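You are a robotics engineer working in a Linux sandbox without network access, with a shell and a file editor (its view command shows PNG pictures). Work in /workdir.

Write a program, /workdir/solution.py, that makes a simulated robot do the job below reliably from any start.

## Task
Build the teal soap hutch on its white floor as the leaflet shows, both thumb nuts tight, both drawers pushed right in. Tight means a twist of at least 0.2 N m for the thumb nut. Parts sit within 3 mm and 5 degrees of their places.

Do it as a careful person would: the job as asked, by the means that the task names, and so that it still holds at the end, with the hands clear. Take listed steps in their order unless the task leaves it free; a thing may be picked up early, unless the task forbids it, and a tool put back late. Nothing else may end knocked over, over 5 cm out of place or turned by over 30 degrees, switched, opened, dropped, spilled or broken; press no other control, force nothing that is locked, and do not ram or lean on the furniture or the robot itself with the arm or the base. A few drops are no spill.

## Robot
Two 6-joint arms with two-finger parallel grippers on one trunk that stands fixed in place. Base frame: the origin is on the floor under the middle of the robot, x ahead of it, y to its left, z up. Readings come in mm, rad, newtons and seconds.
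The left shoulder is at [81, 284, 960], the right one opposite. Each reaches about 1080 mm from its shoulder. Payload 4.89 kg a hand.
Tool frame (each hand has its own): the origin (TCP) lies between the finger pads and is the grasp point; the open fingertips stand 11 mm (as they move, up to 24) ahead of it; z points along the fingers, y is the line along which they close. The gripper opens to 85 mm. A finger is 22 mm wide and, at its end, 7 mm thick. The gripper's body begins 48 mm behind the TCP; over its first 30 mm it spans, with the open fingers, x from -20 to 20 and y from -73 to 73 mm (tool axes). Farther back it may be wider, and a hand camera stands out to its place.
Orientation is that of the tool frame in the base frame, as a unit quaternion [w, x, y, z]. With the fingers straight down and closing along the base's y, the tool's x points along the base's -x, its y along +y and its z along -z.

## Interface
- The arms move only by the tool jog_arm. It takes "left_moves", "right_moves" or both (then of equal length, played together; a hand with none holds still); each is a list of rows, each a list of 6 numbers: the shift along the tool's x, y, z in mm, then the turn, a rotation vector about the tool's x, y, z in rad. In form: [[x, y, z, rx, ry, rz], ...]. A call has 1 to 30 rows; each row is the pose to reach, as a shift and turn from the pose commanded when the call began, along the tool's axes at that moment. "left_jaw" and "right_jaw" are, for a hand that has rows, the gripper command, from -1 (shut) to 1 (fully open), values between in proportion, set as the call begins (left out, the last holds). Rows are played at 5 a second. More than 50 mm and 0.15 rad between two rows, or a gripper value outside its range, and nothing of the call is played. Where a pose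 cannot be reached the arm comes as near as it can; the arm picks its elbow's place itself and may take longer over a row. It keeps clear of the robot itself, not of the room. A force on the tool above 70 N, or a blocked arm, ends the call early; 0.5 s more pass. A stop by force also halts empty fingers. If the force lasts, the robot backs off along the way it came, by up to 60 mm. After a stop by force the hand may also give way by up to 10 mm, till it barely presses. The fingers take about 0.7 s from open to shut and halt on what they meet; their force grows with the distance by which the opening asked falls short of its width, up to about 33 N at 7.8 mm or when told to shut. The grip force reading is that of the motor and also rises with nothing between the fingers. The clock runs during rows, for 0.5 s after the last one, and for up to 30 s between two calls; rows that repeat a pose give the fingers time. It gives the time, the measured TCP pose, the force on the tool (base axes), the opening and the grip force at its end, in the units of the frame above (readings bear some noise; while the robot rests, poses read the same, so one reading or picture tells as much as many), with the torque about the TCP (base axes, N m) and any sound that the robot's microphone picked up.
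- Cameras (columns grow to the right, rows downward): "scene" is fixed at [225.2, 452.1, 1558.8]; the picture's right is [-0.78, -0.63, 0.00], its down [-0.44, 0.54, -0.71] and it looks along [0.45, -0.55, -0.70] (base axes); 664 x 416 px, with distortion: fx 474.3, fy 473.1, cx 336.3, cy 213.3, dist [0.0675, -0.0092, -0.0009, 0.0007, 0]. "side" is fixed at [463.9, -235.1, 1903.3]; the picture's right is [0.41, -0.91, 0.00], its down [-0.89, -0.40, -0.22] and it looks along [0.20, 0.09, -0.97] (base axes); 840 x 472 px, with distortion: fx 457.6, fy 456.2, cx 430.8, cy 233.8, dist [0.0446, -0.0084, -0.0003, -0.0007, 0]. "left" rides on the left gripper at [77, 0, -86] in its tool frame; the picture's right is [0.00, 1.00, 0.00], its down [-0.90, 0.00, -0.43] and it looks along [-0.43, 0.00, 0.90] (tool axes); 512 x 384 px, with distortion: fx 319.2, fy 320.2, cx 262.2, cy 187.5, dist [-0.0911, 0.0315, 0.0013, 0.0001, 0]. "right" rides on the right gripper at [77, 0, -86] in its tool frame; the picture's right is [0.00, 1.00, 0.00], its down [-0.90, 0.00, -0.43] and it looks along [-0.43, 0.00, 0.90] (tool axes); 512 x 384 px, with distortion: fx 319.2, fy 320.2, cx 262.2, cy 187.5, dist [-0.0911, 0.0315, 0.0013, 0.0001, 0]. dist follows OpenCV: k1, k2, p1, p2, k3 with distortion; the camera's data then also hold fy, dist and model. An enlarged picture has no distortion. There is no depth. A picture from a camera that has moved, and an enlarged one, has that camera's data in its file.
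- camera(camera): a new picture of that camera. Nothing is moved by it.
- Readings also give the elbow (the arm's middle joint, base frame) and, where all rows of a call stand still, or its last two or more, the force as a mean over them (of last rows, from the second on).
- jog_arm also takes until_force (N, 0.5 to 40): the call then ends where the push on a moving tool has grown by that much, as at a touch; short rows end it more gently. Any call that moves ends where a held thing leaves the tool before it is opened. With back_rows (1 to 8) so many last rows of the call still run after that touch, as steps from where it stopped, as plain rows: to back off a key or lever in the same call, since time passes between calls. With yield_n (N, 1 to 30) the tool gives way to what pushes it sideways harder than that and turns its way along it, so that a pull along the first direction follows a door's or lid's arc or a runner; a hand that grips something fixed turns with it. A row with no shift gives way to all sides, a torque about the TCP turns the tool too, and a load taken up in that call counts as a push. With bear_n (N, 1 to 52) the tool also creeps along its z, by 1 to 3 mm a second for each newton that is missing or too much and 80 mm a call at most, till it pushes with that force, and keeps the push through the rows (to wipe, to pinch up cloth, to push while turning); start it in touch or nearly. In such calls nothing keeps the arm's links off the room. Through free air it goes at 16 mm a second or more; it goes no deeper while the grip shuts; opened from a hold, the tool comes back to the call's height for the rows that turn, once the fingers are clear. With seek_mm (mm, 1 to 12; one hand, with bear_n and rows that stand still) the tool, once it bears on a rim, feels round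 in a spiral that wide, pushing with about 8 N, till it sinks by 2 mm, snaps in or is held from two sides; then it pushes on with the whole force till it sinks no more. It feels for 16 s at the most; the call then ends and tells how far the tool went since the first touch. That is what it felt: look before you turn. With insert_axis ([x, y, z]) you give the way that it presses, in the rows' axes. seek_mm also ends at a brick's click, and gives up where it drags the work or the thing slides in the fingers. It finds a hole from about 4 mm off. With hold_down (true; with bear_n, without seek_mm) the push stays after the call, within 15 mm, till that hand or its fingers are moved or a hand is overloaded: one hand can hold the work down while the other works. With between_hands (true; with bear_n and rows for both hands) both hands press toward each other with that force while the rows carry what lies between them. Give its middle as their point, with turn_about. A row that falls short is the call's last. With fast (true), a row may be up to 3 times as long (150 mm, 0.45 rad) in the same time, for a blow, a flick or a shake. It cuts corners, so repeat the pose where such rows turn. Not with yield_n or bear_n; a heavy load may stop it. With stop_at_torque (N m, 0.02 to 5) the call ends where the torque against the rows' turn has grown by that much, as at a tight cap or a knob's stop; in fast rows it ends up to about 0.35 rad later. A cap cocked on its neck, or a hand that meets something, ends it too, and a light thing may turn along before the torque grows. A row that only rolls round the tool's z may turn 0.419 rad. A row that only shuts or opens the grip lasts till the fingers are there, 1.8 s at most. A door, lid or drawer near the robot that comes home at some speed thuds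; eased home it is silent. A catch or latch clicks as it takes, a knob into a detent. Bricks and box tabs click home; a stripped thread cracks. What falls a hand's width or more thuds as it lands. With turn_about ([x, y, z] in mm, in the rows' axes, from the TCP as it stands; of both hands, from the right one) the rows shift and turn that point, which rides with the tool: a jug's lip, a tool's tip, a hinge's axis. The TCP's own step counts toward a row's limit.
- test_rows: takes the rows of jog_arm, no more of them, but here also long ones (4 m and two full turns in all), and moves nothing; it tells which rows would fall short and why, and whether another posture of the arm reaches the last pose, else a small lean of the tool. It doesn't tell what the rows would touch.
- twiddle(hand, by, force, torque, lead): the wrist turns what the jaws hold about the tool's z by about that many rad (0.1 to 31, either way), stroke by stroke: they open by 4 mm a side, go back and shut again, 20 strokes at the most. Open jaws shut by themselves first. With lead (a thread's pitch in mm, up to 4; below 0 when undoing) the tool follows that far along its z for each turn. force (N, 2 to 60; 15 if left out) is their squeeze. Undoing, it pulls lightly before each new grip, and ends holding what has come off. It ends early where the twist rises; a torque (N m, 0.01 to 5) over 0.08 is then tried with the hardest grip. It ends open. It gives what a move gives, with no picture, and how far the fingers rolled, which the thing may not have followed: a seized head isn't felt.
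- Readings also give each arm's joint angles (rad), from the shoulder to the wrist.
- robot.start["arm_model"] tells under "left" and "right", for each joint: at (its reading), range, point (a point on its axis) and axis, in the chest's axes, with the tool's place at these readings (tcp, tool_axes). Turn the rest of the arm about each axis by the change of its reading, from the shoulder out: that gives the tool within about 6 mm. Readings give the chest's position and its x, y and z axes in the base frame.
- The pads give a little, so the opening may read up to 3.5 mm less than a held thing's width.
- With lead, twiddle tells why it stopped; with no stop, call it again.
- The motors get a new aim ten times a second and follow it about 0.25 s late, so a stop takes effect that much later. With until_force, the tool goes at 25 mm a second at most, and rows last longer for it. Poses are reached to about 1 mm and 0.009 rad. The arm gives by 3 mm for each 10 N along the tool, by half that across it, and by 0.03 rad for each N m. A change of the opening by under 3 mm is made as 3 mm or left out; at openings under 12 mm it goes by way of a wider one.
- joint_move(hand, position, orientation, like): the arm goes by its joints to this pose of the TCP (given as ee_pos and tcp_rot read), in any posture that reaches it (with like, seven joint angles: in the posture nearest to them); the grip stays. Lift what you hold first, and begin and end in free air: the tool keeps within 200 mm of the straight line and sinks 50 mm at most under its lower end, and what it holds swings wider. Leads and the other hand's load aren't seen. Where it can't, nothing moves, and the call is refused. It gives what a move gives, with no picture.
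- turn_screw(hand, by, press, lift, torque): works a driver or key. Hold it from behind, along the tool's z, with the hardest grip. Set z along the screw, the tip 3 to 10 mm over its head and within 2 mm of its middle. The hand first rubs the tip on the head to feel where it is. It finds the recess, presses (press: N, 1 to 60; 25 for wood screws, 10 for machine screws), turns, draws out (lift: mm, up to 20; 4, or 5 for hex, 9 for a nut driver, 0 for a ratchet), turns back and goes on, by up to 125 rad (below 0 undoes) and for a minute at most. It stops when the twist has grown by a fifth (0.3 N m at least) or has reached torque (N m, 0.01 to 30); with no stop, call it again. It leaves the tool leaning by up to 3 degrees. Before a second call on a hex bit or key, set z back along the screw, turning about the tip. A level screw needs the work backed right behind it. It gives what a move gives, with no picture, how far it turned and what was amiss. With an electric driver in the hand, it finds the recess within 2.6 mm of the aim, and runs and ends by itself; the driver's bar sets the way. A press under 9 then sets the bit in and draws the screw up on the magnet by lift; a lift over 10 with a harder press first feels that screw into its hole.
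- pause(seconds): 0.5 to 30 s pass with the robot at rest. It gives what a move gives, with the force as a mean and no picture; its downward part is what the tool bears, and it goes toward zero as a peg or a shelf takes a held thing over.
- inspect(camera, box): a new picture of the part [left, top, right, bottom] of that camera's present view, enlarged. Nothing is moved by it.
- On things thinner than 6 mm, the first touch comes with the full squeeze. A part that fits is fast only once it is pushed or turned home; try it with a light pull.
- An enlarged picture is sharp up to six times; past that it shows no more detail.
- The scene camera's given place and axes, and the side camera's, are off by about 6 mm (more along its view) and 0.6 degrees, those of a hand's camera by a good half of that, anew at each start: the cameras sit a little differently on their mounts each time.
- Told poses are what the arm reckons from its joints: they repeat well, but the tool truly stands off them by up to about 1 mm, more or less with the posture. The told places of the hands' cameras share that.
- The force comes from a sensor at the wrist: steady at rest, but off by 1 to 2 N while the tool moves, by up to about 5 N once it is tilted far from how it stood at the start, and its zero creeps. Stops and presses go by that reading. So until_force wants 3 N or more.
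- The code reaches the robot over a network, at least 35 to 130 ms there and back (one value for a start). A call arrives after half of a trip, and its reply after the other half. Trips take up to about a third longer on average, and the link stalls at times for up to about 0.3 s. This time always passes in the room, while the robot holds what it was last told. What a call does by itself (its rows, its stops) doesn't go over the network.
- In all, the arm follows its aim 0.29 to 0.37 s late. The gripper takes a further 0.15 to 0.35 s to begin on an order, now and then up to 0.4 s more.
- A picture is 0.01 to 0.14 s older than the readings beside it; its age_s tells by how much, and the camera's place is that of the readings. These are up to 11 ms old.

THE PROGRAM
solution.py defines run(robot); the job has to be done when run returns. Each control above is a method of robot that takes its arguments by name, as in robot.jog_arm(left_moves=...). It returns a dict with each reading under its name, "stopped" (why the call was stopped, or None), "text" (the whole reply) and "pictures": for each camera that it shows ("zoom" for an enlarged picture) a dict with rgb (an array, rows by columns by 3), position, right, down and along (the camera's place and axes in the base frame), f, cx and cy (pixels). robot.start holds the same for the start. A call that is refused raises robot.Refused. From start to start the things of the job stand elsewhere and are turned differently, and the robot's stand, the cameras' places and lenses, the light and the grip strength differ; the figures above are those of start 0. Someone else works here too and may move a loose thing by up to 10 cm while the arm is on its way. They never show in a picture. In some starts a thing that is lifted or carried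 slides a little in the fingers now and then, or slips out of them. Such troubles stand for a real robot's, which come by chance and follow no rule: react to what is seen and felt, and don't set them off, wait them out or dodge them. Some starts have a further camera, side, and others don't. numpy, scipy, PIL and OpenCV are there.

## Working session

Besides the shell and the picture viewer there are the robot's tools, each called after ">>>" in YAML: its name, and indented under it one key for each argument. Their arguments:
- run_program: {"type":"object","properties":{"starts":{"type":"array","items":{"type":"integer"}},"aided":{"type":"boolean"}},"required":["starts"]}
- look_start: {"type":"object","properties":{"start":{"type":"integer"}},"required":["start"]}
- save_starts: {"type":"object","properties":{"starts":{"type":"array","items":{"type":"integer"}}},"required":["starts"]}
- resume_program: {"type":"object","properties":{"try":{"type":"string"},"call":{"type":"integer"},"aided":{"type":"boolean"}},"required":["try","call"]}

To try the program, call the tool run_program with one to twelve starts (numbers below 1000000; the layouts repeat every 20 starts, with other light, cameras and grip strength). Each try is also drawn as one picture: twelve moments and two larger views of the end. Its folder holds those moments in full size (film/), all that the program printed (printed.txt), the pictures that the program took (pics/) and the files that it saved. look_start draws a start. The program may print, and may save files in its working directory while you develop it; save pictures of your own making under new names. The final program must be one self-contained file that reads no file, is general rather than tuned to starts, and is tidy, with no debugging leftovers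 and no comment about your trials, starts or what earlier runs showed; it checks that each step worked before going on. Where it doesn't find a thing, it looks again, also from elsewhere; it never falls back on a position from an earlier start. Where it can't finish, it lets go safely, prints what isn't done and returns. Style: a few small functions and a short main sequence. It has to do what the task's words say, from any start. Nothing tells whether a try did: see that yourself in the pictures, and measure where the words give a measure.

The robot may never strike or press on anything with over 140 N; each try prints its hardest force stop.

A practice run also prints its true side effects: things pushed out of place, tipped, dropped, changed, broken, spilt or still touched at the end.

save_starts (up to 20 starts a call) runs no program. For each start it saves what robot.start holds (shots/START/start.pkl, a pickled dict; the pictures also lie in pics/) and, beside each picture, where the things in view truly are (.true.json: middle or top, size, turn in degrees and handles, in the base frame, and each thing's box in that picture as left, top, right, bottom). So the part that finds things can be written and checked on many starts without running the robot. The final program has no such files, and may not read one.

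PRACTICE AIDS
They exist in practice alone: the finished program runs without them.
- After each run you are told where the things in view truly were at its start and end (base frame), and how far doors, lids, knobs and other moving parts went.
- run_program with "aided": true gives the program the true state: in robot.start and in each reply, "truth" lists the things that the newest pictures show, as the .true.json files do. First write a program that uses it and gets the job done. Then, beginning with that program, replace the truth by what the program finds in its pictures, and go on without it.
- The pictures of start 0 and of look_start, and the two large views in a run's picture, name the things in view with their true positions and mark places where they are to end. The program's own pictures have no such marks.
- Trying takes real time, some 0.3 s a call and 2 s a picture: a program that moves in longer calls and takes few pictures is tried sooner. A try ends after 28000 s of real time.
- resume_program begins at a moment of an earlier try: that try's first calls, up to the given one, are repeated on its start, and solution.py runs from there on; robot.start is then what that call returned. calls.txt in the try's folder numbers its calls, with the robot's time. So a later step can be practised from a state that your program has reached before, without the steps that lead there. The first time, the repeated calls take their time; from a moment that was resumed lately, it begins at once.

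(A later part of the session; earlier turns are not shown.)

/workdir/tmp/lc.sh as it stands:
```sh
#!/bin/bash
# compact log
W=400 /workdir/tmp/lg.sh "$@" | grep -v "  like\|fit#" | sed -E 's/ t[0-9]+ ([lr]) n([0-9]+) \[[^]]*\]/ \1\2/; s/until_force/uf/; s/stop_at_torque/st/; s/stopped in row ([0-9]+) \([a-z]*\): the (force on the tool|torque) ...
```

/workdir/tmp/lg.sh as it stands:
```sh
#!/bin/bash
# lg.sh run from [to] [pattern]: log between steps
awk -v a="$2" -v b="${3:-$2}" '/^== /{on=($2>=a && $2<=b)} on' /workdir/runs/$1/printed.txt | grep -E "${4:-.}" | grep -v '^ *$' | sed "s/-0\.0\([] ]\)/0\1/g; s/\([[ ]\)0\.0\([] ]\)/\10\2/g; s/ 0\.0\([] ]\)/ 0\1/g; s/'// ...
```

>>> run_program:
  starts: [152,156,157,158,142,143,146,140,141,145,147,149]
  aided: true

```text
start 152: the program ran to its end; ended at 1843 s after 666 calls; force stops 0; side effects: hutch rod on the floor; hutch nut1 was dropped, not set down; hutch rod was dropped, not set down; hutch shelf was dropped, not set down; hutch drawer0 was dropped, not set down; picture: runs/029_start152/film.png
truly, at the start (base frame, mm): hutch dowel middle [700.0, 229.0, 762.0], turned -90.0 degrees; hutch dowel middle [700.0, 193.0, 762.0], turned -90.0 degrees; hutch dowel middle [700.0, 157.0, 762.0], turned -90.0 degrees; hutch dowel middle [700.0, 121.0, 762.0], turned -90.0 degrees; left cheek middle [880.0, 166.0, 840.0], turned -90.0 degrees; right cheek middle [880.0, 104.0, 840.0], turned -90.0 degrees; back panel middle [885.0, 235.0, 826.0], turned 0.0 degrees; divided shelf middle [949.0, -495.0, 761.0], turned -89.0 degrees; token drawer middle [751.0, -415.0, 765.0], turned -95.0 degrees; token drawer middle [749.0, -607.0, 765.0], turned -83.0 degrees; gallery rod middle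 [895.0, 35.0, 769.0], turned 0.0 degrees; hutch roof middle [759.0, -180.0, 761.0], turned -89.0 degrees; thumb nut middle [679.0, -73.0, 748.0], turned -81.0 degrees; thumb nut middle [756.0, 114.0, 748.0], turned 13.0 degrees; hutch floor middle [900.0, -180.0, 755.0], turned -90.0 degrees
truly, at the end (base frame, mm): hutch dowel middle [846.0, -44.0, 763.0], turned -121.0 degrees; hutch dowel middle [941.0, -45.0, 763.0], turned -158.0 degrees; hutch dowel middle [846.0, -314.0, 763.0], turned -148.0 degrees; hutch dowel middle [941.0, -315.0, 763.0], turned -145.0 degrees; left cheek middle [901.0, -48.0, 853.0], turned -90.0 degrees; right cheek middle [901.0, -311.0, 853.0], turned -91.0 degrees; back panel middle [975.0, -180.0, 839.0], turned -90.0 degrees; divided shelf middle [895.0, -179.0, 839.0], turned -90.0 degrees; token drawer middle [886.0, -114.0, 783.0], turned -90.0 degrees; token drawer middle [887.0, -245.0, 783.0], turned -90.0 degrees; gallery rod middle [-174.0, 111.0, 8.0], turned -132.0 degrees; hutch roof middle [949.0, -180.0, 944.0], turned -90.0 degrees; thumb nut middle [936.0, -315.0, 946.0], turned -34.0 degrees; thumb nut middle [841.0, 66.0, 753.0], turned 54.0 degrees
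                                                                                                                                                                                                                                                                                                                                                                                                                                                                                                                                                                                                                                                                                                                                                                                                                                                                                                                                                                                                                                                                                                                                                                                                                                                                                                                                                                                                                                                                                                                                                                                                                                                                                                                                                                                                                                                                                                                                                                                                                                                                                                                 
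9#26:room 0#49:0.5 1#74:0.3 2#98:0.2 3#122:0.3 4#146:1.5 5#170:0.9 6#194:1.1 7#230:1.3 8#283:FAILED#335 <run_path>.Failure: the rod was not found again 9#337:2.0 10#360:0.0 11#508:FAILED#535 <run_path>.Failure: no hand gets at the thumb nut 12#536:0.0 13#609:0.0 | DROP#239, search shelf#240, DROP#293, search rod#294, DROP#369, search thumb n#370, DROP#517, search thumb n#518, search drawer#539, DROP#564, search drawer#565, DROP#618, search drawer#619 real 4862s

start 156: the program ran to its end; ended at 2392 s after 1010 calls; force stops 0; side effects: hutch drawer1 was dropped, not set down; hutch nut1 was dropped, not set down; hutch drawer0 was dropped, not set down; hutch nut0 was dropped, not set down; hutch rod was dropped, not set down; hutch shelf was dropped, not set down; picture: runs/029_start156/film.png
truly, at the start (base frame, mm): hutch dowel middle [700.0, 329.0, 762.0], turned -90.0 degrees; hutch dowel middle [700.0, 293.0, 762.0], turned -90.0 degrees; hutch dowel middle [700.0, 257.0, 762.0], turned -90.0 degrees; hutch dowel middle [700.0, 221.0, 762.0], turned -90.0 degrees; left cheek middle [880.0, 266.0, 840.0], turned -90.0 degrees; right cheek middle [880.0, 204.0, 840.0], turned -90.0 degrees; back panel middle [885.0, 335.0, 826.0], turned 0.0 degrees; divided shelf middle [1002.0, -438.0, 761.0], turned -89.0 degrees; token drawer middle [803.0, -336.0, 765.0], turned -79.0 degrees; token drawer middle [778.0, -539.0, 765.0], turned 127.0 degrees; gallery rod middle [895.0, 135.0, 769.0], turned 0.0 degrees; hutch roof middle [731.0, -72.0, 761.0], turned -93.0 degrees; thumb nut middle [672.0, 120.0, 748.0], turned -77.0 degrees; thumb nut middle [753.0, 241.0, 748.0], turned -121.0 degrees
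truly, at the end (base frame, mm): hutch dowel middle [846.0, 55.0, 762.0], turned -137.0 degrees; hutch dowel middle [941.0, 54.0, 762.0], turned 175.0 degrees; hutch dowel middle [845.0, -214.0, 764.0], turned 102.0 degrees; hutch dowel middle [940.0, -216.0, 763.0], turned -155.0 degrees; left cheek middle [901.0, 51.0, 853.0], turned -90.0 degrees; right cheek middle [900.0, -211.0, 853.0], turned -91.0 degrees; back panel middle [975.0, -82.0, 839.0], turned -90.0 degrees; divided shelf middle [894.0, -80.0, 839.0], turned -90.0 degrees; token drawer middle [886.0, -14.0, 783.0], turned -90.0 degrees; token drawer middle [886.0, -145.0, 783.0], turned -90.0 degrees; gallery rod middle [838.0, -52.0, 844.0], turned -92.0 degrees; hutch roof middle [948.0, -80.0, 944.0], turned -90.0 degrees; thumb nut middle [935.0, -215.0, 946.0], turned -7.0 degrees; thumb nut middle [936.0, 54.0, 946.0], turned 4.0 degrees
                                                                                                                                                                                                                                                                                                                                                                                                                                                                                                                                                                                                                                                                                                                                                                                                                                                                                                                                                                                                                                                                                                                                                                                                                                                                                                                                                                                                                                                                                                                                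                                                                                                                                                                                                                                                                                                                                                                                                                                                                                                                          
9#26:room 0#26:0.2 1#49:0.5 2#74:0.2 3#99:0.4 4#123:1.2 5#147:0.7 6#171:0.5 7#382:1.6 8#435:FAILED#528 <run_path>.Failure: no hand gets at the rod 9#529:1.6 10#552:0.0 11#688:0.0 12#897:0.0 13#953:0.0 | jam back pa#197, jam back pa#215, jam back pa#238, jam back pa#256, jam back pa#274, jam back pa#292, jam back pa#336, jam back pa#354, DROP#391, search shelf#392, DROP#444, search rod#445, DROP#562, search thumb n#563, DROP#698, search thumb n#699, DROP#907, search drawer#908, DROP#962, search drawer#963 real 6196s

start 157: the program ran to its end; ended at 437 s after 174 calls; force stops 0; side effects: none; picture: runs/029_start157/film.png
truly, at the start (base frame, mm): hutch dowel middle [700.0, 329.0, 762.0], turned -90.0 degrees; hutch dowel middle [700.0, 293.0, 762.0], turned -90.0 degrees; hutch dowel middle [700.0, 257.0, 762.0], turned -90.0 degrees; hutch dowel middle [700.0, 221.0, 762.0], turned -90.0 degrees; left cheek middle [880.0, 266.0, 840.0], turned -90.0 degrees; right cheek middle [880.0, 204.0, 840.0], turned -90.0 degrees; back panel middle [885.0, 335.0, 826.0], turned 0.0 degrees; divided shelf middle [969.0, -429.0, 761.0], turned -90.0 degrees; token drawer middle [767.0, -309.0, 765.0], turned -90.0 degrees; token drawer middle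 [763.0, -544.0, 765.0], turned -45.0 degrees; gallery rod middle [895.0, 135.0, 769.0], turned 0.0 degrees; hutch roof middle [706.0, -70.0, 761.0], turned -91.0 degrees; thumb nut middle [706.0, 144.0, 748.0], turned -61.0 degrees; thumb nut middle [740.0, 270.0, 748.0], turned -136.0 degrees; hutch floor middle [900.0, -80.0, 755.0], turned -90.0 degrees
truly, at the end (base frame, mm): hutch dowel middle [845.0, 54.0, 762.0], turned -120.0 degrees; hutch dowel middle [940.0, 54.0, 762.0], turned 151.0 degrees; hutch dowel middle [845.0, -215.0, 763.0], turned -75.0 degrees; hutch dowel middle [940.0, -215.0, 763.0], turned -170.0 degrees; left cheek middle [916.0, 135.0, 780.0], turned 85.0 degrees; right cheek middle [901.0, -211.0, 853.0], turned -90.0 degrees; back panel middle [885.0, 335.0, 826.0], turned 0.0 degrees; divided shelf middle [969.0, -429.0, 761.0], turned -90.0 degrees; token drawer middle [767.0, -309.0, 765.0], turned -90.0 degrees; token drawer middle [763.0, -544.0, 765.0], turned -45.0 degrees; gallery rod middle [895.0, 135.0, 769.0], turned 0.0 degrees; hutch roof middle [706.0, -70.0, 761.0], turned -91.0 degrees; thumb nut middle [706.0, 144.0, 748.0], turned -61.0 degrees; thumb nut middle [740.0, 270.0, 748.0], turned -136.0 degrees
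                                                                                                                                                                                                                                                                                                                                                                                                                                                                                                                                                                                                                                                                                                                                                                                                                                                                                                                                                                                                                                                                                                                                                                                                                                                                                                                                                                                                                                                                                                                                                                                                                                                                                                                                                                                                                                                                                                                                                                                                                                                                                                                                                                                                                                                                                                                                                                                                                             
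9#26:room 0#26:0.3 1#49:0.4 2#73:0.5 3#99:0.4 4#123:1.4 5#147:FAILED#173 <run_path>.Failure: no hand gets at the left cheek | LOST#155, search left ch#156 real 1062s

start 158: the program ran to its end; ended at 2399 s after 915 calls; force stops 0; side effects: hutch nut1 was dropped, not set down; hutch nut0 was dropped, not set down; hutch drawer1 was dropped, not set down; picture: runs/029_start158/film.png
truly, at the start (base frame, mm): hutch dowel middle [700.0, 279.0, 762.0], turned -90.0 degrees; hutch dowel middle [700.0, 243.0, 762.0], turned -90.0 degrees; hutch dowel middle [700.0, 207.0, 762.0], turned -90.0 degrees; hutch dowel middle [700.0, 171.0, 762.0], turned -90.0 degrees; left cheek middle [880.0, 216.0, 840.0], turned -90.0 degrees; right cheek middle [880.0, 154.0, 840.0], turned -90.0 degrees; back panel middle [885.0, 285.0, 826.0], turned 0.0 degrees; divided shelf middle [975.0, -457.0, 761.0], turned 88.0 degrees; token drawer middle [758.0, -385.0, 765.0], turned -85.0 degrees; token drawer middle [771.0, -574.0, 765.0], turned 20.0 degrees; gallery rod middle [895.0, 85.0, 769.0], turned 0.0 degrees; hutch roof middle [728.0, -143.0, 761.0], turned -102.0 degrees; thumb nut middle [738.0, 50.0, 748.0], turned 155.0 degrees; thumb nut middle [751.0, 131.0, 748.0], turned 67.0 degrees
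truly, at the end (base frame, mm): hutch dowel middle [846.0, 5.0, 763.0], turned -129.0 degrees; hutch dowel middle [941.0, 5.0, 762.0], turned -135.0 degrees; hutch dowel middle [846.0, -264.0, 764.0], turned -107.0 degrees; hutch dowel middle [941.0, -264.0, 763.0], turned -127.0 degrees; left cheek middle [901.0, 1.0, 853.0], turned -91.0 degrees; right cheek middle [901.0, -260.0, 853.0], turned -90.0 degrees; back panel middle [975.0, -130.0, 839.0], turned -90.0 degrees; divided shelf middle [894.0, -129.0, 839.0], turned -90.0 degrees; token drawer middle [887.0, -63.0, 783.0], turned -90.0 degrees; token drawer middle [887.0, -195.0, 783.0], turned -90.0 degrees; gallery rod middle [841.0, -131.0, 850.0], turned 90.0 degrees; hutch roof middle [948.0, -130.0, 944.0], turned -90.0 degrees; thumb nut middle [936.0, -264.0, 946.0], turned -20.0 degrees; thumb nut middle [936.0, 5.0, 946.0], turned 65.0 degrees
                                                                                                                                                                                                                                                                                                                                                                                                                                                                                                                                                                                                                                                                                                                                                                                                                                                                                                                                                                                                                                                                                                                                                                                                                                                                                                                                                                                                                                                                                                                             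                                                                                                                                                                                                                                                                                                                                                                                                                                                                                                                                                                                                                                                                                      
9#26:room 0#26:0.4 1#49:0.1 2#73:0.4 3#97:0.3 4#121:1.4 5#147:1.5 6#171:0.8 7#207:1.0 8#261:0.9 9#315:1.1 10#401:0.0 11#588:0.0 12#804:0.0 13#859:0.0 | LOST#216, search shelf#217, DROP#271, search rod#272, search roof#341, search roof#361, DROP#410, search thumb n#411, DROP#598, search thumb n#599, DROP#814, search drawer#815, DROP#868, search drawer#869 real 5611s

start 142: the program ran to its end; ended at 2210 s after 820 calls; force stops 0; side effects: hutch rod on the floor; hutch shelf was dropped, not set down; hutch rod was dropped, not set down; hutch drawer1 was dropped, not set down; hutch nut1 was dropped, not set down; hutch drawer0 was dropped, not set down; picture: runs/029_start142/film.png
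truly, at the start (base frame, mm): hutch dowel middle [650.0, 329.0, 762.0], turned -90.0 degrees; hutch dowel middle [650.0, 293.0, 762.0], turned -90.0 degrees; hutch dowel middle [650.0, 257.0, 762.0], turned -90.0 degrees; hutch dowel middle [650.0, 221.0, 762.0], turned -90.0 degrees; left cheek middle [830.0, 266.0, 840.0], turned -90.0 degrees; right cheek middle [830.0, 204.0, 840.0], turned -90.0 degrees; back panel middle [835.0, 335.0, 826.0], turned 0.0 degrees; divided shelf middle [908.0, -386.0, 761.0], turned 94.0 degrees; token drawer middle [712.0, -328.0, 765.0], turned -93.0 degrees; token drawer middle [690.0, -512.0, 765.0], turned -22.0 degrees; gallery rod middle [845.0, 135.0, 769.0], turned 0.0 degrees; hutch roof middle [685.0, -83.0, 761.0], turned -89.0 degrees; thumb nut middle [634.0, 114.0, 748.0], turned -106.0 degrees; thumb nut middle [709.0, 238.0, 748.0], turned 13.0 degrees; hutch floor middle [850.0, -80.0, 755.0], turned -90.0 degrees
truly, at the end (base frame, mm): hutch dowel middle [796.0, 56.0, 763.0], turned -136.0 degrees; hutch dowel middle [891.0, 55.0, 763.0], turned 134.0 degrees; hutch dowel middle [796.0, -214.0, 764.0], turned -94.0 degrees; hutch dowel middle [891.0, -215.0, 763.0], turned -119.0 degrees; left cheek middle [851.0, 51.0, 853.0], turned -90.0 degrees; right cheek middle [851.0, -210.0, 853.0], turned -90.0 degrees; back panel middle [926.0, -80.0, 839.0], turned -90.0 degrees; divided shelf middle [845.0, -79.0, 839.0], turned -90.0 degrees; token drawer middle [837.0, -14.0, 783.0], turned -90.0 degrees; token drawer middle [837.0, -146.0, 783.0], turned -90.0 degrees; gallery rod middle [-127.0, -140.0, 8.0], turned -64.0 degrees; hutch roof middle [898.0, -80.0, 944.0], turned -90.0 degrees; thumb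 nut middle [886.0, -215.0, 946.0], turned -133.0 degrees; thumb nut middle [886.0, 55.0, 946.0], turned 78.0 degrees
                                                                                                                                                                                                                                                                                                                                                                                                                                                                                                                                                                                                                                                                                                                                                                                                                                                                                                                                                                                                                                                                                                                                                                                                                                                                                                                                                                                                                                                                                                                                                                                                                                                                                                                                                                                                                                                                                                                                                                                                                                                                                                                                           
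9#26:room 0#26:0.6 1#49:0.2 2#73:0.2 3#98:0.2 4#122:1.6 5#147:0.7 6#171:1.5 7#243:0.8 8#297:FAILED#341 <run_path>.Failure: the rod was not found again 9#343:1.3 10#386:0.0 11#569:0.0 12#702:0.0 13#756:0.0 | jam back pa#197, jam back pa#215, DROP#252, search shelf#253, DROP#307, search rod#308, search roof#346, DROP#396, search thumb n#397, DROP#578, search thumb n#579, DROP#711, search drawer#712, DROP#765, search drawer#766 real 5890s

start 143: the program ran to its end; ended at 2334 s after 813 calls; force stops 0; side effects: hutch drawer0 was dropped, not set down; hutch rod was dropped, not set down; hutch nut0 was dropped, not set down; hutch nut1 was dropped, not set down; hutch drawer1 was dropped, not set down; hutch shelf was dropped, not set down; picture: runs/029_start143/film.png
truly, at the start (base frame, mm): hutch dowel middle [650.0, 329.0, 762.0], turned -90.0 degrees; hutch dowel middle [650.0, 293.0, 762.0], turned -90.0 degrees; hutch dowel middle [650.0, 257.0, 762.0], turned -90.0 degrees; hutch dowel middle [650.0, 221.0, 762.0], turned -90.0 degrees; left cheek middle [830.0, 266.0, 840.0], turned -90.0 degrees; right cheek middle [830.0, 204.0, 840.0], turned -90.0 degrees; back panel middle [835.0, 335.0, 826.0], turned 0.0 degrees; divided shelf middle [902.0, -423.0, 761.0], turned -90.0 degrees; token drawer middle [711.0, -325.0, 765.0], turned -90.0 degrees; token drawer middle [703.0, -494.0, 765.0], turned 73.0 degrees; gallery rod middle [845.0, 135.0, 769.0], turned 0.0 degrees; hutch roof middle [682.0, -87.0, 761.0], turned -96.0 degrees; thumb nut middle [646.0, 101.0, 748.0], turned -92.0 degrees; thumb nut middle [696.0, 205.0, 748.0], turned -141.0 degrees; hutch floor middle [850.0, -80.0, 755.0], turned -90.0 degrees
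truly, at the end (base frame, mm): hutch dowel middle [796.0, 55.0, 762.0], turned -106.0 degrees; hutch dowel middle [891.0, 54.0, 762.0], turned 163.0 degrees; hutch dowel middle [756.0, -256.0, 744.0], turned 97.0 degrees; hutch dowel middle [891.0, -215.0, 763.0], turned -142.0 degrees; left cheek middle [851.0, 50.0, 853.0], turned -91.0 degrees; right cheek middle [852.0, -211.0, 853.0], turned -91.0 degrees; back panel middle [925.0, -81.0, 839.0], turned -90.0 degrees; divided shelf middle [844.0, -80.0, 839.0], turned -91.0 degrees; token drawer middle [836.0, -14.0, 783.0], turned -90.0 degrees; token drawer middle [837.0, -145.0, 783.0], turned -90.0 degrees; gallery rod middle [759.0, -13.0, 754.0], turned -91.0 degrees; hutch roof middle [898.0, -80.0, 944.0], turned -90.0 degrees; thumb nut middle [887.0, -215.0, 946.0], turned 155.0 degrees; thumb nut middle [886.0, 54.0, 946.0], turned 24.0 degrees
                                                                                                                                                                                                                                                                                                                                                                                                                                                                                                                                                                                                                                                                                                                                                                                                                                                                                                                                                                                                                                                                                                                                                                                                                                                                                                                                                                                                                                                                                                                               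                                                                                                                                                                                                                                                                                                                                                                                                                                                                                                                                                                                     
9#26:room 0#26:0.3 1#49:FAILED#75 <run_path>.Failure: no hand gets at the dowel 2#76:0.2 3#99:0.4 4#123:1.5 5#148:0.6 6#172:1.6 7#208:1.3 8#261:FAILED#329 <run_path>.Failure: no hand gets at the rod 9#330:1.3 10#353:0.0 11#531:0.0 12#668:0.0 13#756:0.0 | LOST#57, search dowel#58, DROP#217, search shelf#218, DROP#270, search rod#271, DROP#362, search thumb n#363, DROP#540, search thumb n#541, DROP#677, search drawer#678, DROP#765, search drawer#766 real 5652s

start 146: the program ran to its end; ended at 1423 s after 524 calls; force stops 0; side effects: hutch shelf on the floor; hutch nut0 was dropped, not set down; hutch shelf was dropped, not set down; hutch drawer1 was dropped, not set down; hutch drawer0 was dropped, not set down; hutch nut1 was dropped, not set down; picture: runs/029_start146/film.png
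truly, at the start (base frame, mm): hutch dowel middle [650.0, 329.0, 762.0], turned -90.0 degrees; hutch dowel middle [650.0, 293.0, 762.0], turned -90.0 degrees; hutch dowel middle [650.0, 257.0, 762.0], turned -90.0 degrees; hutch dowel middle [650.0, 221.0, 762.0], turned -90.0 degrees; left cheek middle [830.0, 266.0, 840.0], turned -90.0 degrees; right cheek middle [830.0, 204.0, 840.0], turned -90.0 degrees; back panel middle [835.0, 335.0, 826.0], turned 0.0 degrees; divided shelf middle [891.0, -376.0, 761.0], turned -91.0 degrees; token drawer middle [711.0, -325.0, 765.0], turned -90.0 degrees; token drawer middle [701.0, -510.0, 765.0], turned -175.0 degrees; gallery rod middle [845.0, 135.0, 769.0], turned 0.0 degrees; hutch roof middle [707.0, -94.0, 761.0], turned -90.0 degrees; thumb nut middle [631.0, 70.0, 748.0], turned -77.0 degrees; thumb nut middle [638.0, 121.0, 748.0], turned 119.0 degrees
truly, at the end (base frame, mm): hutch dowel middle [797.0, 55.0, 763.0], turned -138.0 degrees; hutch dowel middle [892.0, 55.0, 763.0], turned 162.0 degrees; hutch dowel middle [796.0, -215.0, 763.0], turned -112.0 degrees; hutch dowel middle [891.0, -216.0, 763.0], turned 172.0 degrees; left cheek middle [852.0, 51.0, 853.0], turned -90.0 degrees; right cheek middle [851.0, -211.0, 853.0], turned -91.0 degrees; back panel middle [926.0, -81.0, 839.0], turned -90.0 degrees; divided shelf middle [420.0, 244.0, 21.0], turned 99.0 degrees; token drawer middle [821.0, -15.0, 783.0], turned -90.0 degrees; token drawer middle [698.0, -476.0, 765.0], turned -169.0 degrees; gallery rod middle [792.0, -80.0, 850.0], turned 90.0 degrees; hutch roof middle [898.0, -80.0, 944.0], turned -90.0 degrees; thumb nut middle [915.0, -13.0, 771.0], turned 90.0 degrees; thumb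 nut middle [943.0, 177.0, 753.0], turned 100.0 degrees
                                                                                                                                                                                                                                                                                                                                                                                                                                                                                                                                                                                                                                                                                                                                                                                                                                                                                                                                                                                                                                                                                                                                                                                                                                                                                                                                                                                                                                                                                                                                                                                                                                                                                                                                                                                                                                                                                                                                       
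9#26:room 0#49:0.5 1#73:0.1 2#97:0.3 3#122:0.2 4#146:1.0 5#171:0.6 6#195:1.1 7#249:FAILED#310 <run_path>.Failure: the shelf was not found again 8#311:1.0 9#361:1.3 10#385:FAILED#413 <run_path>.Failure: no hand gets at the thumb nut 11#414:FAILED#440 <run_path>.Failure: no hand gets at the thumb nut 12#441:FAILED#495 <run_path>.Failure: the drawer does not go right in 13#497:FAILED#523 <run_path>.Failure: no hand gets at the drawer | jam back pa#221, DROP#258, search shelf#259, DROP#319, search rod#320, DROP#395, search thumb n#396, DROP#422, search thumb n#423, DROP#449, search drawer#450, DROP#505, search drawer#506 real 4265s

start 140: the program ran to its end; ended at 2545 s after 806 calls; force stops 0; side effects: hutch shelf on the floor; hutch shelf is still touched; hutch nut1 was dropped, not set down; hutch drawer1 was dropped, not set down; hutch rod was dropped, not set down; hutch shelf was dropped, not set down; picture: runs/029_start140/film.png
truly, at the start (base frame, mm): hutch dowel middle [650.0, 279.0, 762.0], turned -90.0 degrees; hutch dowel middle [650.0, 243.0, 762.0], turned -90.0 degrees; hutch dowel middle [650.0, 207.0, 762.0], turned -90.0 degrees; hutch dowel middle [650.0, 171.0, 762.0], turned -90.0 degrees; left cheek middle [830.0, 216.0, 840.0], turned -90.0 degrees; right cheek middle [830.0, 154.0, 840.0], turned -90.0 degrees; back panel middle [835.0, 285.0, 826.0], turned 0.0 degrees; divided shelf middle [920.0, -451.0, 761.0], turned -101.0 degrees; token drawer middle [712.0, -386.0, 765.0], turned -87.0 degrees; token drawer middle [730.0, -624.0, 765.0], turned -2.0 degrees; gallery rod middle [845.0, 85.0, 769.0], turned 0.0 degrees; hutch roof middle [669.0, -140.0, 761.0], turned -91.0 degrees; thumb nut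 middle [684.0, 69.0, 748.0], turned -171.0 degrees; thumb nut middle [703.0, 151.0, 748.0], turned 168.0 degrees; hutch floor middle [850.0, -130.0, 755.0], turned -90.0 degrees
truly, at the end (base frame, mm): hutch dowel middle [796.0, 6.0, 764.0], turned -133.0 degrees; hutch dowel middle [891.0, 5.0, 763.0], turned -142.0 degrees; hutch dowel middle [795.0, -264.0, 764.0], turned -108.0 degrees; hutch dowel middle [890.0, -265.0, 763.0], turned -41.0 degrees; left cheek middle [852.0, 1.0, 853.0], turned -91.0 degrees; right cheek middle [851.0, -260.0, 853.0], turned -91.0 degrees; back panel middle [925.0, -130.0, 839.0], turned 90.0 degrees; divided shelf middle [228.0, -81.0, 65.0], turned 169.0 degrees; token drawer middle [837.0, -64.0, 783.0], turned -90.0 degrees; token drawer middle [618.0, -175.0, 765.0], turned -83.0 degrees; gallery rod middle [781.0, -129.0, 808.0], turned -109.0 degrees; hutch roof middle [898.0, -130.0, 944.0], turned -90.0 degrees; thumb nut middle [886.0, -265.0, 946.0], turned -114.0 degrees; thumb nut middle [887.0, 5.0, 946.0], turned -159.0 degrees
                                                                                                                                                                                                                                                                                                                                                                                                                                                                                                                                                                                                                                                                                                                                                                                                                                                                                                                                                                                                                                                                                                                                                                                                                                                                                                                                         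                                                                                                                                                                                                                                                                                                                                                                                                                                                                                                                                                                                                                                                                          
9#26:room 0#26:0.3 1#49:0.4 2#73:0.3 3#97:0.2 4#122:0.8 5#147:0.6 6#171:0.3 7#205:FAILED#257 <run_path>.Failure: the shelf was not found again 8#259:FAILED#303 <run_path>.Failure: the rod was not found again 9#305:1.0 10#328:0.0 11#457:0.0 12#724:0.0 13#778:FAILED#805 <run_path>.Failure: no hand gets at the drawer | DROP#215, search shelf#216, DROP#269, search rod#270, DROP#337, search thumb n#338, DROP#466, search thumb n#467, search thumb n#499, search thumb n#557, search thumb n#581, DROP#733, search drawer#734, DROP#787, search drawer#788 real 7099s

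start 141: the program ran to its end; ended at 2901 s after 1281 calls; force stops 0; side effects: hutch nut0 was dropped, not set down; hutch nut1 was dropped, not set down; hutch shelf was dropped, not set down; hutch rod was dropped, not set down; picture: runs/029_start141/film.png
truly, at the start (base frame, mm): hutch dowel middle [650.0, 279.0, 762.0], turned -90.0 degrees; hutch dowel middle [650.0, 243.0, 762.0], turned -90.0 degrees; hutch dowel middle [650.0, 207.0, 762.0], turned -90.0 degrees; hutch dowel middle [650.0, 171.0, 762.0], turned -90.0 degrees; left cheek middle [830.0, 216.0, 840.0], turned -90.0 degrees; right cheek middle [830.0, 154.0, 840.0], turned -90.0 degrees; back panel middle [835.0, 285.0, 826.0], turned 0.0 degrees; divided shelf middle [910.0, -439.0, 761.0], turned -95.0 degrees; token drawer middle [702.0, -388.0, 765.0], turned -91.0 degrees; token drawer middle [701.0, -631.0, 765.0], turned -151.0 degrees; gallery rod middle [845.0, 85.0, 769.0], turned 0.0 degrees; hutch roof middle [670.0, -143.0, 761.0], turned -89.0 degrees; thumb nut middle [640.0, 78.0, 748.0], turned -66.0 degrees; thumb nut middle [696.0, 147.0, 748.0], turned 134.0 degrees; hutch floor middle [850.0, -130.0, 755.0], turned -90.0 degrees
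truly, at the end (base frame, mm): hutch dowel middle [786.0, 16.0, 765.0], turned -154.0 degrees; hutch dowel middle [881.0, 17.0, 766.0], turned -176.0 degrees; hutch dowel middle [794.0, -274.0, 762.0], turned -30.0 degrees; hutch dowel middle [857.0, -307.0, 744.0], turned 102.0 degrees; left cheek middle [847.0, 107.0, 787.0], turned -94.0 degrees; right cheek middle [1007.0, -216.0, 779.0], turned -150.0 degrees; back panel middle [1037.0, -90.0, 743.0], turned 82.0 degrees; divided shelf middle [763.0, -533.0, 767.0], turned 18.0 degrees; token drawer middle [796.0, -196.0, 783.0], turned -90.0 degrees; token drawer middle [700.0, -631.0, 765.0], turned -151.0 degrees; gallery rod middle [758.0, -32.0, 762.0], turned -167.0 degrees; hutch roof middle [1031.0, -85.0, 797.0], turned -52.0 degrees; thumb nut middle [891.0, -151.0, 771.0], turned 90.0 degrees; thumb nut middle [805.0, 89.0, 796.0], turned -114.0 degrees
                                                                                                                                                                                                                                                                                                                                                                                                                                                                                                                                                                                                                                                                                                                                                                                                                                                                                                                                                                                                                                                                                                                                                                                                                                                                                                     
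9#26:room 0#26:0.3 1#49:0.4 2#73:0.2 3#97:0.2 4#122:1.2 5#147:2.3 6#196:0.3 7#230:FAILED#282 <run_path>.Failure: no hand gets at the shelf 8#283:FAILED#335 <run_path>.Failure: the rod was not found again 9#337:FAILED#518 <run_path>.Failure: no hand gets at the roof 10#519:FAILED#545 <run_path>.Failure: no hand gets at the thumb nut 11#546:FAILED#572 <run_path>.Failure: no hand gets at the thumb nut 12#573:FAILED#1196 <run_path>.Failure: the drawer does not get to its place 13#1201:FAILED#1279 <run_path>.Failure: the drawer does not go right in | LOST#154, search left ch#155, LOST#238, search shelf#239, DROP#264, search shelf#265, DROP#293, search rod#294, jam roof#358, jam roof#377, jam roof#391, jam roof#405, jam roof#419, search roof#468, DROP#527, search thumb n#528, DROP#554, search thumb n#555, DROP#581, search drawer#582, jam drawer#625, jam drawer#692, jam drawer#711, jam drawer#730, jam drawer#749, jam drawer#773, jam drawer#797, jam drawer#861, jam drawer#885, jam drawer#904, jam drawer#921, jam drawer#987, jam drawer#1006, jam drawer#1025, jam drawer#1037, jam drawer#1100, jam drawer#1119, jam drawer#1138, jam drawer#1157, jam drawer#1176, jam drawer#1195, search drawer#1208, DROP#1233, search drawer#1234 real 6957s

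start 145: the program ran to its end; ended at 1767 s after 663 calls; force stops 0; side effects: hutch drawer1 on the floor; hutch nut0 was dropped, not set down; hutch drawer1 was dropped, not set down; hutch drawer0 was dropped, not set down; hutch rod was dropped, not set down; hutch nut1 was dropped, not set down; picture: runs/029_start145/film.png
truly, at the start (base frame, mm): hutch dowel middle [650.0, 129.0, 762.0], turned -90.0 degrees; hutch dowel middle [650.0, 93.0, 762.0], turned -90.0 degrees; hutch dowel middle [650.0, 57.0, 762.0], turned -90.0 degrees; hutch dowel middle [650.0, 21.0, 762.0], turned -90.0 degrees; left cheek middle [830.0, 66.0, 840.0], turned -90.0 degrees; right cheek middle [830.0, 4.0, 840.0], turned -90.0 degrees; back panel middle [835.0, 135.0, 826.0], turned 0.0 degrees; divided shelf middle [905.0, -605.0, 761.0], turned -90.0 degrees; token drawer middle [699.0, -548.0, 765.0], turned -91.0 degrees; token drawer middle [711.0, -755.0, 765.0], turned -33.0 degrees; gallery rod middle [845.0, -65.0, 769.0], turned 0.0 degrees; hutch roof middle [696.0, -259.0, 761.0], turned -91.0 degrees; thumb nut middle [632.0, -55.0, 748.0], turned 66.0 degrees; thumb nut middle [696.0, -11.0, 748.0], turned 9.0 degrees
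truly, at the end (base frame, mm): hutch dowel middle [797.0, -145.0, 763.0], turned -66.0 degrees; hutch dowel middle [892.0, -145.0, 763.0], turned -168.0 degrees; hutch dowel middle [796.0, -415.0, 763.0], turned -73.0 degrees; hutch dowel middle [891.0, -415.0, 763.0], turned -78.0 degrees; left cheek middle [852.0, -149.0, 853.0], turned -90.0 degrees; right cheek middle [851.0, -411.0, 853.0], turned -90.0 degrees; back panel middle [926.0, -279.0, 839.0], turned 90.0 degrees; divided shelf middle [1028.0, -551.0, 821.0], turned 179.0 degrees; token drawer middle [838.0, -215.0, 783.0], turned -90.0 degrees; token drawer middle [1166.0, -158.0, 25.0], turned -179.0 degrees; gallery rod middle [791.0, -281.0, 850.0], turned 90.0 degrees; hutch roof middle [899.0, -280.0, 944.0], turned -90.0 degrees; thumb nut middle [826.0, -358.0, 766.0], turned -180.0 degrees; thumb nut middle [698.0, 143.0, 748.0], turned -38.0 degrees
                                                                                                                                                                                                                                                                                                                                                                                                                                                                                                                                                                                                                                                                                                                                                                                                                                                                                                                                                                                                                                                                                                                                                                                                                                                                                                                                                                                                                                                                                                                 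                                                                                                                                                                                                                                                                                                                                                      
9#26:room 0#49:0.3 1#74:0.2 2#98:0.2 3#122:0.4 4#146:1.1 5#170:1.0 6#194:0.3 7#388:FAILED#432 <run_path>.Failure: the shelf was not found again 8#434:2.2 9#484:1.1 10#509:FAILED#537 <run_path>.Failure: no hand gets at the thumb nut 11#538:FAILED#564 <run_path>.Failure: no hand gets at the thumb nut 12#565:0.0 13#618:FAILED#661 <run_path>.Failure: the drawer was not found again | jam back pa#225, jam back pa#229, jam back pa#247, jam back pa#265, jam back pa#283, jam back pa#301, jam back pa#319, jam back pa#337, DROP#398, search shelf#399, DROP#443, search rod#444, DROP#519, search thumb n#520, DROP#546, search thumb n#547, DROP#573, search drawer#574, DROP#627, search drawer#628 real 4886s

start 147: the program ran to its end; ended at 2284 s after 875 calls; force stops 0; side effects: hutch shelf was dropped, not set down; hutch nut1 was dropped, not set down; hutch rod was dropped, not set down; hutch drawer1 was dropped, not set down; picture: runs/029_start147/film.png
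truly, at the start (base frame, mm): hutch dowel middle [650.0, 129.0, 762.0], turned -90.0 degrees; hutch dowel middle [650.0, 93.0, 762.0], turned -90.0 degrees; hutch dowel middle [650.0, 57.0, 762.0], turned -90.0 degrees; hutch dowel middle [650.0, 21.0, 762.0], turned -90.0 degrees; left cheek middle [830.0, 66.0, 840.0], turned -90.0 degrees; right cheek middle [830.0, 4.0, 840.0], turned -90.0 degrees; back panel middle [835.0, 135.0, 826.0], turned 0.0 degrees; divided shelf middle [911.0, -619.0, 761.0], turned -90.0 degrees; token drawer middle [711.0, -541.0, 765.0], turned -95.0 degrees; token drawer middle [724.0, -765.0, 765.0], turned 177.0 degrees; gallery rod middle [845.0, -65.0, 769.0], turned 0.0 degrees; hutch roof middle [679.0, -239.0, 761.0], turned 95.0 degrees; thumb nut middle [646.0, -47.0, 748.0], turned 47.0 degrees; thumb nut middle [710.0, 11.0, 748.0], turned 12.0 degrees; hutch floor middle [850.0, -280.0, 755.0], turned -90.0 degrees
truly, at the end (base frame, mm): hutch dowel middle [795.0, -144.0, 764.0], turned -42.0 degrees; hutch dowel middle [890.0, -144.0, 763.0], turned -149.0 degrees; hutch dowel middle [795.0, -414.0, 764.0], turned -80.0 degrees; hutch dowel middle [890.0, -414.0, 764.0], turned -81.0 degrees; left cheek middle [850.0, -148.0, 853.0], turned -90.0 degrees; right cheek middle [850.0, -409.0, 853.0], turned -90.0 degrees; back panel middle [924.0, -279.0, 839.0], turned 90.0 degrees; divided shelf middle [843.0, -279.0, 839.0], turned -90.0 degrees; token drawer middle [835.0, -212.0, 783.0], turned -90.0 degrees; token drawer middle [836.0, -345.0, 783.0], turned -90.0 degrees; gallery rod middle [790.0, -280.0, 850.0], turned 90.0 degrees; hutch roof middle [897.0, -278.0, 944.0], turned -90.0 degrees;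 thumb nut middle [885.0, -413.0, 946.0], turned -51.0 degrees; thumb nut middle [885.0, -144.0, 946.0], turned -40.0 degrees
                                                                                                                                                                                                                                                                                                                                                                                                                                                                                                                                                                                                                                                                                                                                                                                                                                                                                                                                                                                                                                                                                                                                                                                                                                                                                                                                                                                                                                                                                                                                                                                                                                                                                                                                                                                                                                                                                                                                                                                                                                                                                                                                                                                 
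9#26:room 0#26:1.7 1#49:0.2 2#73:0.2 3#97:0.4 4#121:0.7 5#145:0.5 6#169:0.3 7#282:1.2 8#337:1.4 9#386:0.6 10#411:0.0 11#577:0.0 12#763:0.0 13#818:0.0 | jam back pa#203, jam back pa#221, jam back pa#239, jam back pa#257, DROP#293, search shelf#294, DROP#346, search rod#347, LOST#420, search thumb n#421, DROP#588, search thumb n#589, DROP#773, search drawer#774, DROP#827, search drawer#828 real 5158s

start 149: the program ran to its end; ended at 1871 s after 700 calls; force stops 0; side effects: hutch drawer0 was dropped, not set down; hutch nut1 was dropped, not set down; hutch rod was dropped, not set down; hutch shelf was dropped, not set down; picture: runs/029_start149/film.png
truly, at the start (base frame, mm): hutch dowel middle [650.0, 279.0, 762.0], turned -90.0 degrees; hutch dowel middle [650.0, 243.0, 762.0], turned -90.0 degrees; hutch dowel middle [650.0, 207.0, 762.0], turned -90.0 degrees; hutch dowel middle [650.0, 171.0, 762.0], turned -90.0 degrees; left cheek middle [830.0, 216.0, 840.0], turned -90.0 degrees; right cheek middle [830.0, 154.0, 840.0], turned -90.0 degrees; back panel middle [835.0, 285.0, 826.0], turned 0.0 degrees; divided shelf middle [918.0, -485.0, 761.0], turned -93.0 degrees; token drawer middle [720.0, -367.0, 765.0], turned -94.0 degrees; token drawer middle [718.0, -584.0, 765.0], turned -144.0 degrees; gallery rod middle [845.0, 85.0, 769.0], turned 0.0 degrees; hutch roof middle [696.0, -134.0, 761.0], turned -88.0 degrees; thumb nut middle [646.0, 52.0, 748.0], turned 1.0 degrees; thumb nut middle [694.0, 135.0, 748.0], turned 148.0 degrees; hutch floor middle [850.0, -130.0, 755.0], turned -90.0 degrees
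truly, at the end (base frame, mm): hutch dowel middle [796.0, 5.0, 763.0], turned -98.0 degrees; hutch dowel middle [890.0, 4.0, 763.0], turned -145.0 degrees; hutch dowel middle [795.0, -265.0, 763.0], turned -95.0 degrees; hutch dowel middle [890.0, -266.0, 763.0], turned -179.0 degrees; left cheek middle [851.0, 0.0, 853.0], turned -91.0 degrees; right cheek middle [851.0, -261.0, 853.0], turned -91.0 degrees; back panel middle [925.0, -132.0, 839.0], turned 90.0 degrees; divided shelf middle [843.0, -130.0, 839.0], turned -91.0 degrees; token drawer middle [836.0, -64.0, 783.0], turned -90.0 degrees; token drawer middle [836.0, -196.0, 783.0], turned -90.0 degrees; gallery rod middle [772.0, 52.0, 748.0], turned 11.0 degrees; hutch roof middle [898.0, -131.0, 944.0], turned -90.0 degrees; thumb nut middle [886.0, 4.0, 946.0], turned 153.0 degrees; thumb nut middle [722.0, 69.0, 748.0], turned -148.0 degrees
                                                                                                                                                                                                                                                                                                                                                                                                                                                                                                                                                                                                                                                                                                                                                                                                                                                                                                                                                                                                                                                                                                                                                                                                                                                                                                                                                                                                                                                                                                                                  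                                                                                                                                                                                                                                                                                                                                                                                                                                                                                                                                   
9#26:room 0#26:0.3 1#49:0.2 2#73:0.3 3#97:0.4 4#121:1.3 5#146:1.4 6#170:0.7 7#220:2.3 8#276:FAILED#305 <run_path>.Failure: no hand gets at the rod 9#306:1.1 10#329:FAILED#418 <run_path>.Failure: no hand gets at the thumb nut 11#420:0.0 12#588:0.0 13#643:0.0 | jam back pa#195, DROP#231, search shelf#232, DROP#286, search rod#287, DROP#338, search thumb n#339, jam thumb n#378, jam thumb n#390, jam thumb n#402, DROP#428, search thumb n#429, DROP#598, search drawer#599, DROP#653, search drawer#654 real 4845s
```

```bash
cd /workdir; cp -r src tmp/src_v7; for s in 152 156 158 142 143 146 140 141 145 147 149; do echo "== $s $(tmp/lg.sh 029_start$s 6 6 'PLAN|feet|leant' | sed -E 's/^ *//; s/  +/ /g; s/play 14 skew 0 //' | cut -c1-70 | tr '\n' ';' | cut -c1-600)"; done; W=150 tmp/lc.sh 029_start147 6 | grep -v "^cands" | head -48
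```

```text
== 152 PLAN left cost 28 w6 tilt 40 home stand_up;feet [-3.5 -3.7];
== 156 PLAN left cost 20 w6 tilt 30 home stand_up;feet [-2.4 -0.6];feet [-1. -0.8];feet [-2.6 -1.1];feet [-1.7 -1.3];feet [-1. -0.8];feet [-1.5 -1.1];PLAN left cost 20 w6 tilt 30 home stand_up;feet [-2.2 -1. ];feet [-2.3 -0.8];feet [-1.8 -3.2];
== 158 PLAN left cost 23 w6 tilt 30 home stand_up;feet [-3.4 -2.7];
== 142 PLAN left cost 17 w6 tilt 40 home stand_up;feet [-3.7 -0.4];feet [-0.9 -1. ];feet [-4.3 -4.4];
== 143 PLAN left cost 17 w6 tilt 40 home stand_up;feet [-2. -2.4];
== 146 PLAN left cost 16 w6 tilt 40 home stand_up;feet [-3.8 -1.2];feet [-3.1 -2.9];
== 140 PLAN right cost 15 w6 tilt 60 home lower_in;feet [-4.2 -3.2];
== 141 PLAN right cost 14 w6 tilt 60 home lower_in;feet [-5.1 -1.7];
== 145 PLAN right cost 12 w6 tilt 50 home lower_in;feet [-4.2 -1.7];feet [-0. -1.2];feet [-0.5 -2.9];feet [-3.5 -0.8];feet [-0.1 -6.5];feet [-0.6 -5.1];PLAN right cost 12 w6 tilt 50 home lower_in;feet [-4.1 -4.8];
== 147 PLAN right cost 12 w6 tilt 50 home lower_in;feet [-4.7 -1.1];feet [-0.6 -4. ];feet [-0.3 -3.6];feet [-3.9 -1.4];feet [-4.2 -2.9];
== 149 PLAN right cost 15 w6 tilt 60 home lower_in;feet [-3.7 -4.1];
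== 6 back panel from call 169
plan back panel: right cost 11.9 pt [0 -20 126] tilt 50 lean 14 lower_in 72.6s
PLAN right cost 12 w6 play 14 skew 0 tilt 50 home lower_in
#170 l11 {jaw: 1.0} -> [430.4 470.1 1159.5] F[-0.1 0.3 1.1] T[-0.07 0.01 -0.02] o85.0
#171 r30 {jaw: -0.53} -> [799.8 106.9 1048.9] F[-0.4 2.0 -0.2] T[-0.16 -0.08 -0.22] o20.4
#172 r8 {jaw: -0.53} -> [788.2 136.2 939.6] F[-0.6 2.4 0.5] T[-0.20 -0.02 -0.26] o20.4
#174 r1  -> [804.6 137.3 925.7] F[-1.0 2.6 0.1] T[-0.23 -0.08 -0.27] o20.4
#175 r10 {uf: 8} -> [841.4 137.3 895.2] F[-1.4 2.1 0.2] T[-0.18 -0.12 -0.23] o20.4
#176 r3 {jaw: -1.0} -> [841.4 136.8 895.0] F[-1.0 0 -0.4] T[-0.42 -0.15 -0.18] o6.0
#177 r5  -> [841.1 137.6 939.9] F[-0.2 2.8 -2.3] T[-0.25 -0.15 -0.32] o6.0
#178 r30  -> [880.7 -78.9 1141.5] F[-1.1 1.5 -1.7] T[-0.19 -0.05 -0.10] o6.0
#179 r30  -> [873.4 -269.8 1105.6] F[-0.1 1.7 -0.9] T[-0.10 0.07 0.01] o6.0
#180 l30 {jaw: 1.0} -> [646.6 -210.0 1105.5] F[-1.0 0.4 2.7] T[-0.10 0.22 -0.09] o85.0
#181 l1 {jaw: 1.0} -> [646.8 -209.5 1105.5] F[-0.8 0.6 2.8] T[-0.12 0.25 -0.10] o85.0
meas#183 back panel held err [-0.4 -5.2 2.6] rel [-0.3 -7.1 2.5] tilt 15 yaw 91.0 [-13.0 0.9 202.8 22.4 0 -178.4]
#184 r5  -> [888.5 -270.8 1076.4] F[-1.1 1.5 -0.6] T[-0.13 0.02 -0.10] o6.0
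#187 l13 {jaw: 1.0} -> [844.1 -20.4 1090.5] F[-1.0 1.1 1.2] T[-0.08 -0.06 -0.03] o85.0
meas#188 back panel held err [-0.3 1.5 -0.9] rel [-0.2 -0.4 -0.9] tilt 15 yaw 91.0 [2.1 11.6 171.5 22.3 5.5 -178.1]
#189 r3  -> [888.5 -272.5 1080.0] F[-0.4 2.7 -1.9] T[-0.12 0.02 -0.06] o6.0
#192 l12 {jaw: 1.0} -> [694.4 -219.7 1143.2] F[-0.9 0.3 2.0] T[-0.09 0.08 -0.06] o85.0
meas#193 back panel held err [-0.6 2.2 0] rel [-0.5 0.3 0] tilt 14 yaw 90.0 [1.3 0.2 174.1 -21.8 0.1 178.5]
#194 r1 {uf: 7} -> [888.2 -273.0 1079.0] F[0.1 2.2 -1.0] T[-0.16 0.10 0.00] o6.0
#195 r9 {uf: 7} -> [888.4 -272.9 1069.1] F[-0.9 2.8 -0.2] T[-0.21 0.05 -0.04] o6.0
#196 r6 {uf: 7} -> [882.1 -273.2 1069.9] F[1.4 2.9 0.7] T[-0.25 -0.27 -0.22] o6.0
#197 r4 {uf: 7} -> [884.5 -272.8 1068.5] F[-0.9 2.7 2.6] T[-0.50 -0.13 -0.31] o6.0
meas#199 back panel held err [1.9 2.8 -1.4] rel [1.0 0.4 -0.9] tilt 14 yaw 89.0 [0.1 -1.3 162.8 -22.2 1.3 178.2]
feet [-4.7 -1.1]
#200 r1  -> [881.7 -273.3 1069.1] F[0.5 2.1 0.4] T[-0.29 -0.26 -0.24] o6.0
#201 r1  -> [887.7 -273.3 1069.1] F[-1.9 2.3 -0.4] T[-0.12 0.10 -0.01] o6.0
#202 r2  -> [888.2 -273.3 1079.1] F[-1.2 1.5 -1.5] T[-0.04 -0.04 -0.14] o6.0
#203 r1  -> [888.5 -272.4 1079.7] F[-1.1 2.0 -1.2] T[-0.09 -0.03 -0.14] o6.0
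#204 r4  -> [873.5 -272.6 1107.9] F[-0.3 2.3 -1.9] T[-0.06 0.04 -0.05] o6.0
meas#206 back panel held err [1.8 2.7 -0.3] rel [0.9 0.9 -0.3] tilt 14 yaw 90.0 [-12.4 0.3 202.8 -21.8 0.6 178.5]
#207 r4  -> [886.7 -273.9 1079.2] F[-1.1 2.5 -0.4] T[-0.25 -0.03 -0.13] o6.0
#210 l12 {jaw: 1.0} -> [844.6 -20.2 1091.2] F[-0.2 0.6 0.8] T[-0.08 0.02 -0.10] o85.0
meas#211 back panel held err [0.6 1.7 -0.1] rel [-0.3 -0.2 -0.1] tilt 14 yaw 90.0 [0.5 0 174.0 -21.8 -0.2 178.4]
#212 r1 {uf: 7} -> [886.8 -273.8 1078.6] F[-1.2 1.8 -0.4] T[-0.18 -0.03 -0.11] o6.0
#213 r9 {uf: 7} -> [887.0 -273.1 1068.8] F[-0.6 1.6 -0.4] T[-0.10 0.06 0.05] o6.0
#214 r6 {uf: 7} -> [881.1 -273.1 1069.6] F[1.3 2.2 0.5] T[-0.07 -0.41 0.10] o6.0
#215 r4 {uf: 7} -> [883.5 -273.6 1068.9] F[-1.0 1.5 3.7] T[0.23 -0.20 0.17] o6.0
meas#217 back panel held err [1.3 0.3 -0.8] rel [0.9 -1.1 0.1] tilt 15 yaw 90.0 [-1.0 0.6 163.5 22.8 1.3 -178.1]
feet [-0.6 -4. ]
#218 r1  -> [881.3 -273.4 1069.2] F[1.4 2.3 0.6] T[0.03 -0.51 0.03] o6.0
#219 r1  -> [887.1 -273.1 1069.1] F[-1.7 1.7 -0.4] T[-0.06 0.03 -0.12] o6.0
#220 r2  -> [887.2 -273.0 1078.9] F[-0.2 3.1 -1.6] T[-0.17 0.06 -0.06] o6.0
#221 r1  -> [886.5 -273.8 1079.5] F[-0.2 2.8 -1.8] T[-0.12 0.06 -0.05] o6.0
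#222 r4  -> [871.6 -273.5 1107.7] F[-1.0 2.5 -1.3] T[-0.12 -0.03 -0.15] o6.0
meas#224 back panel held err [0.9 0.8 -0.2] rel [0 -1.1 -0.2] tilt 14 yaw 90.0 [-14.0 -0.8 202.0 -22.0 -0.3 178.4]
```

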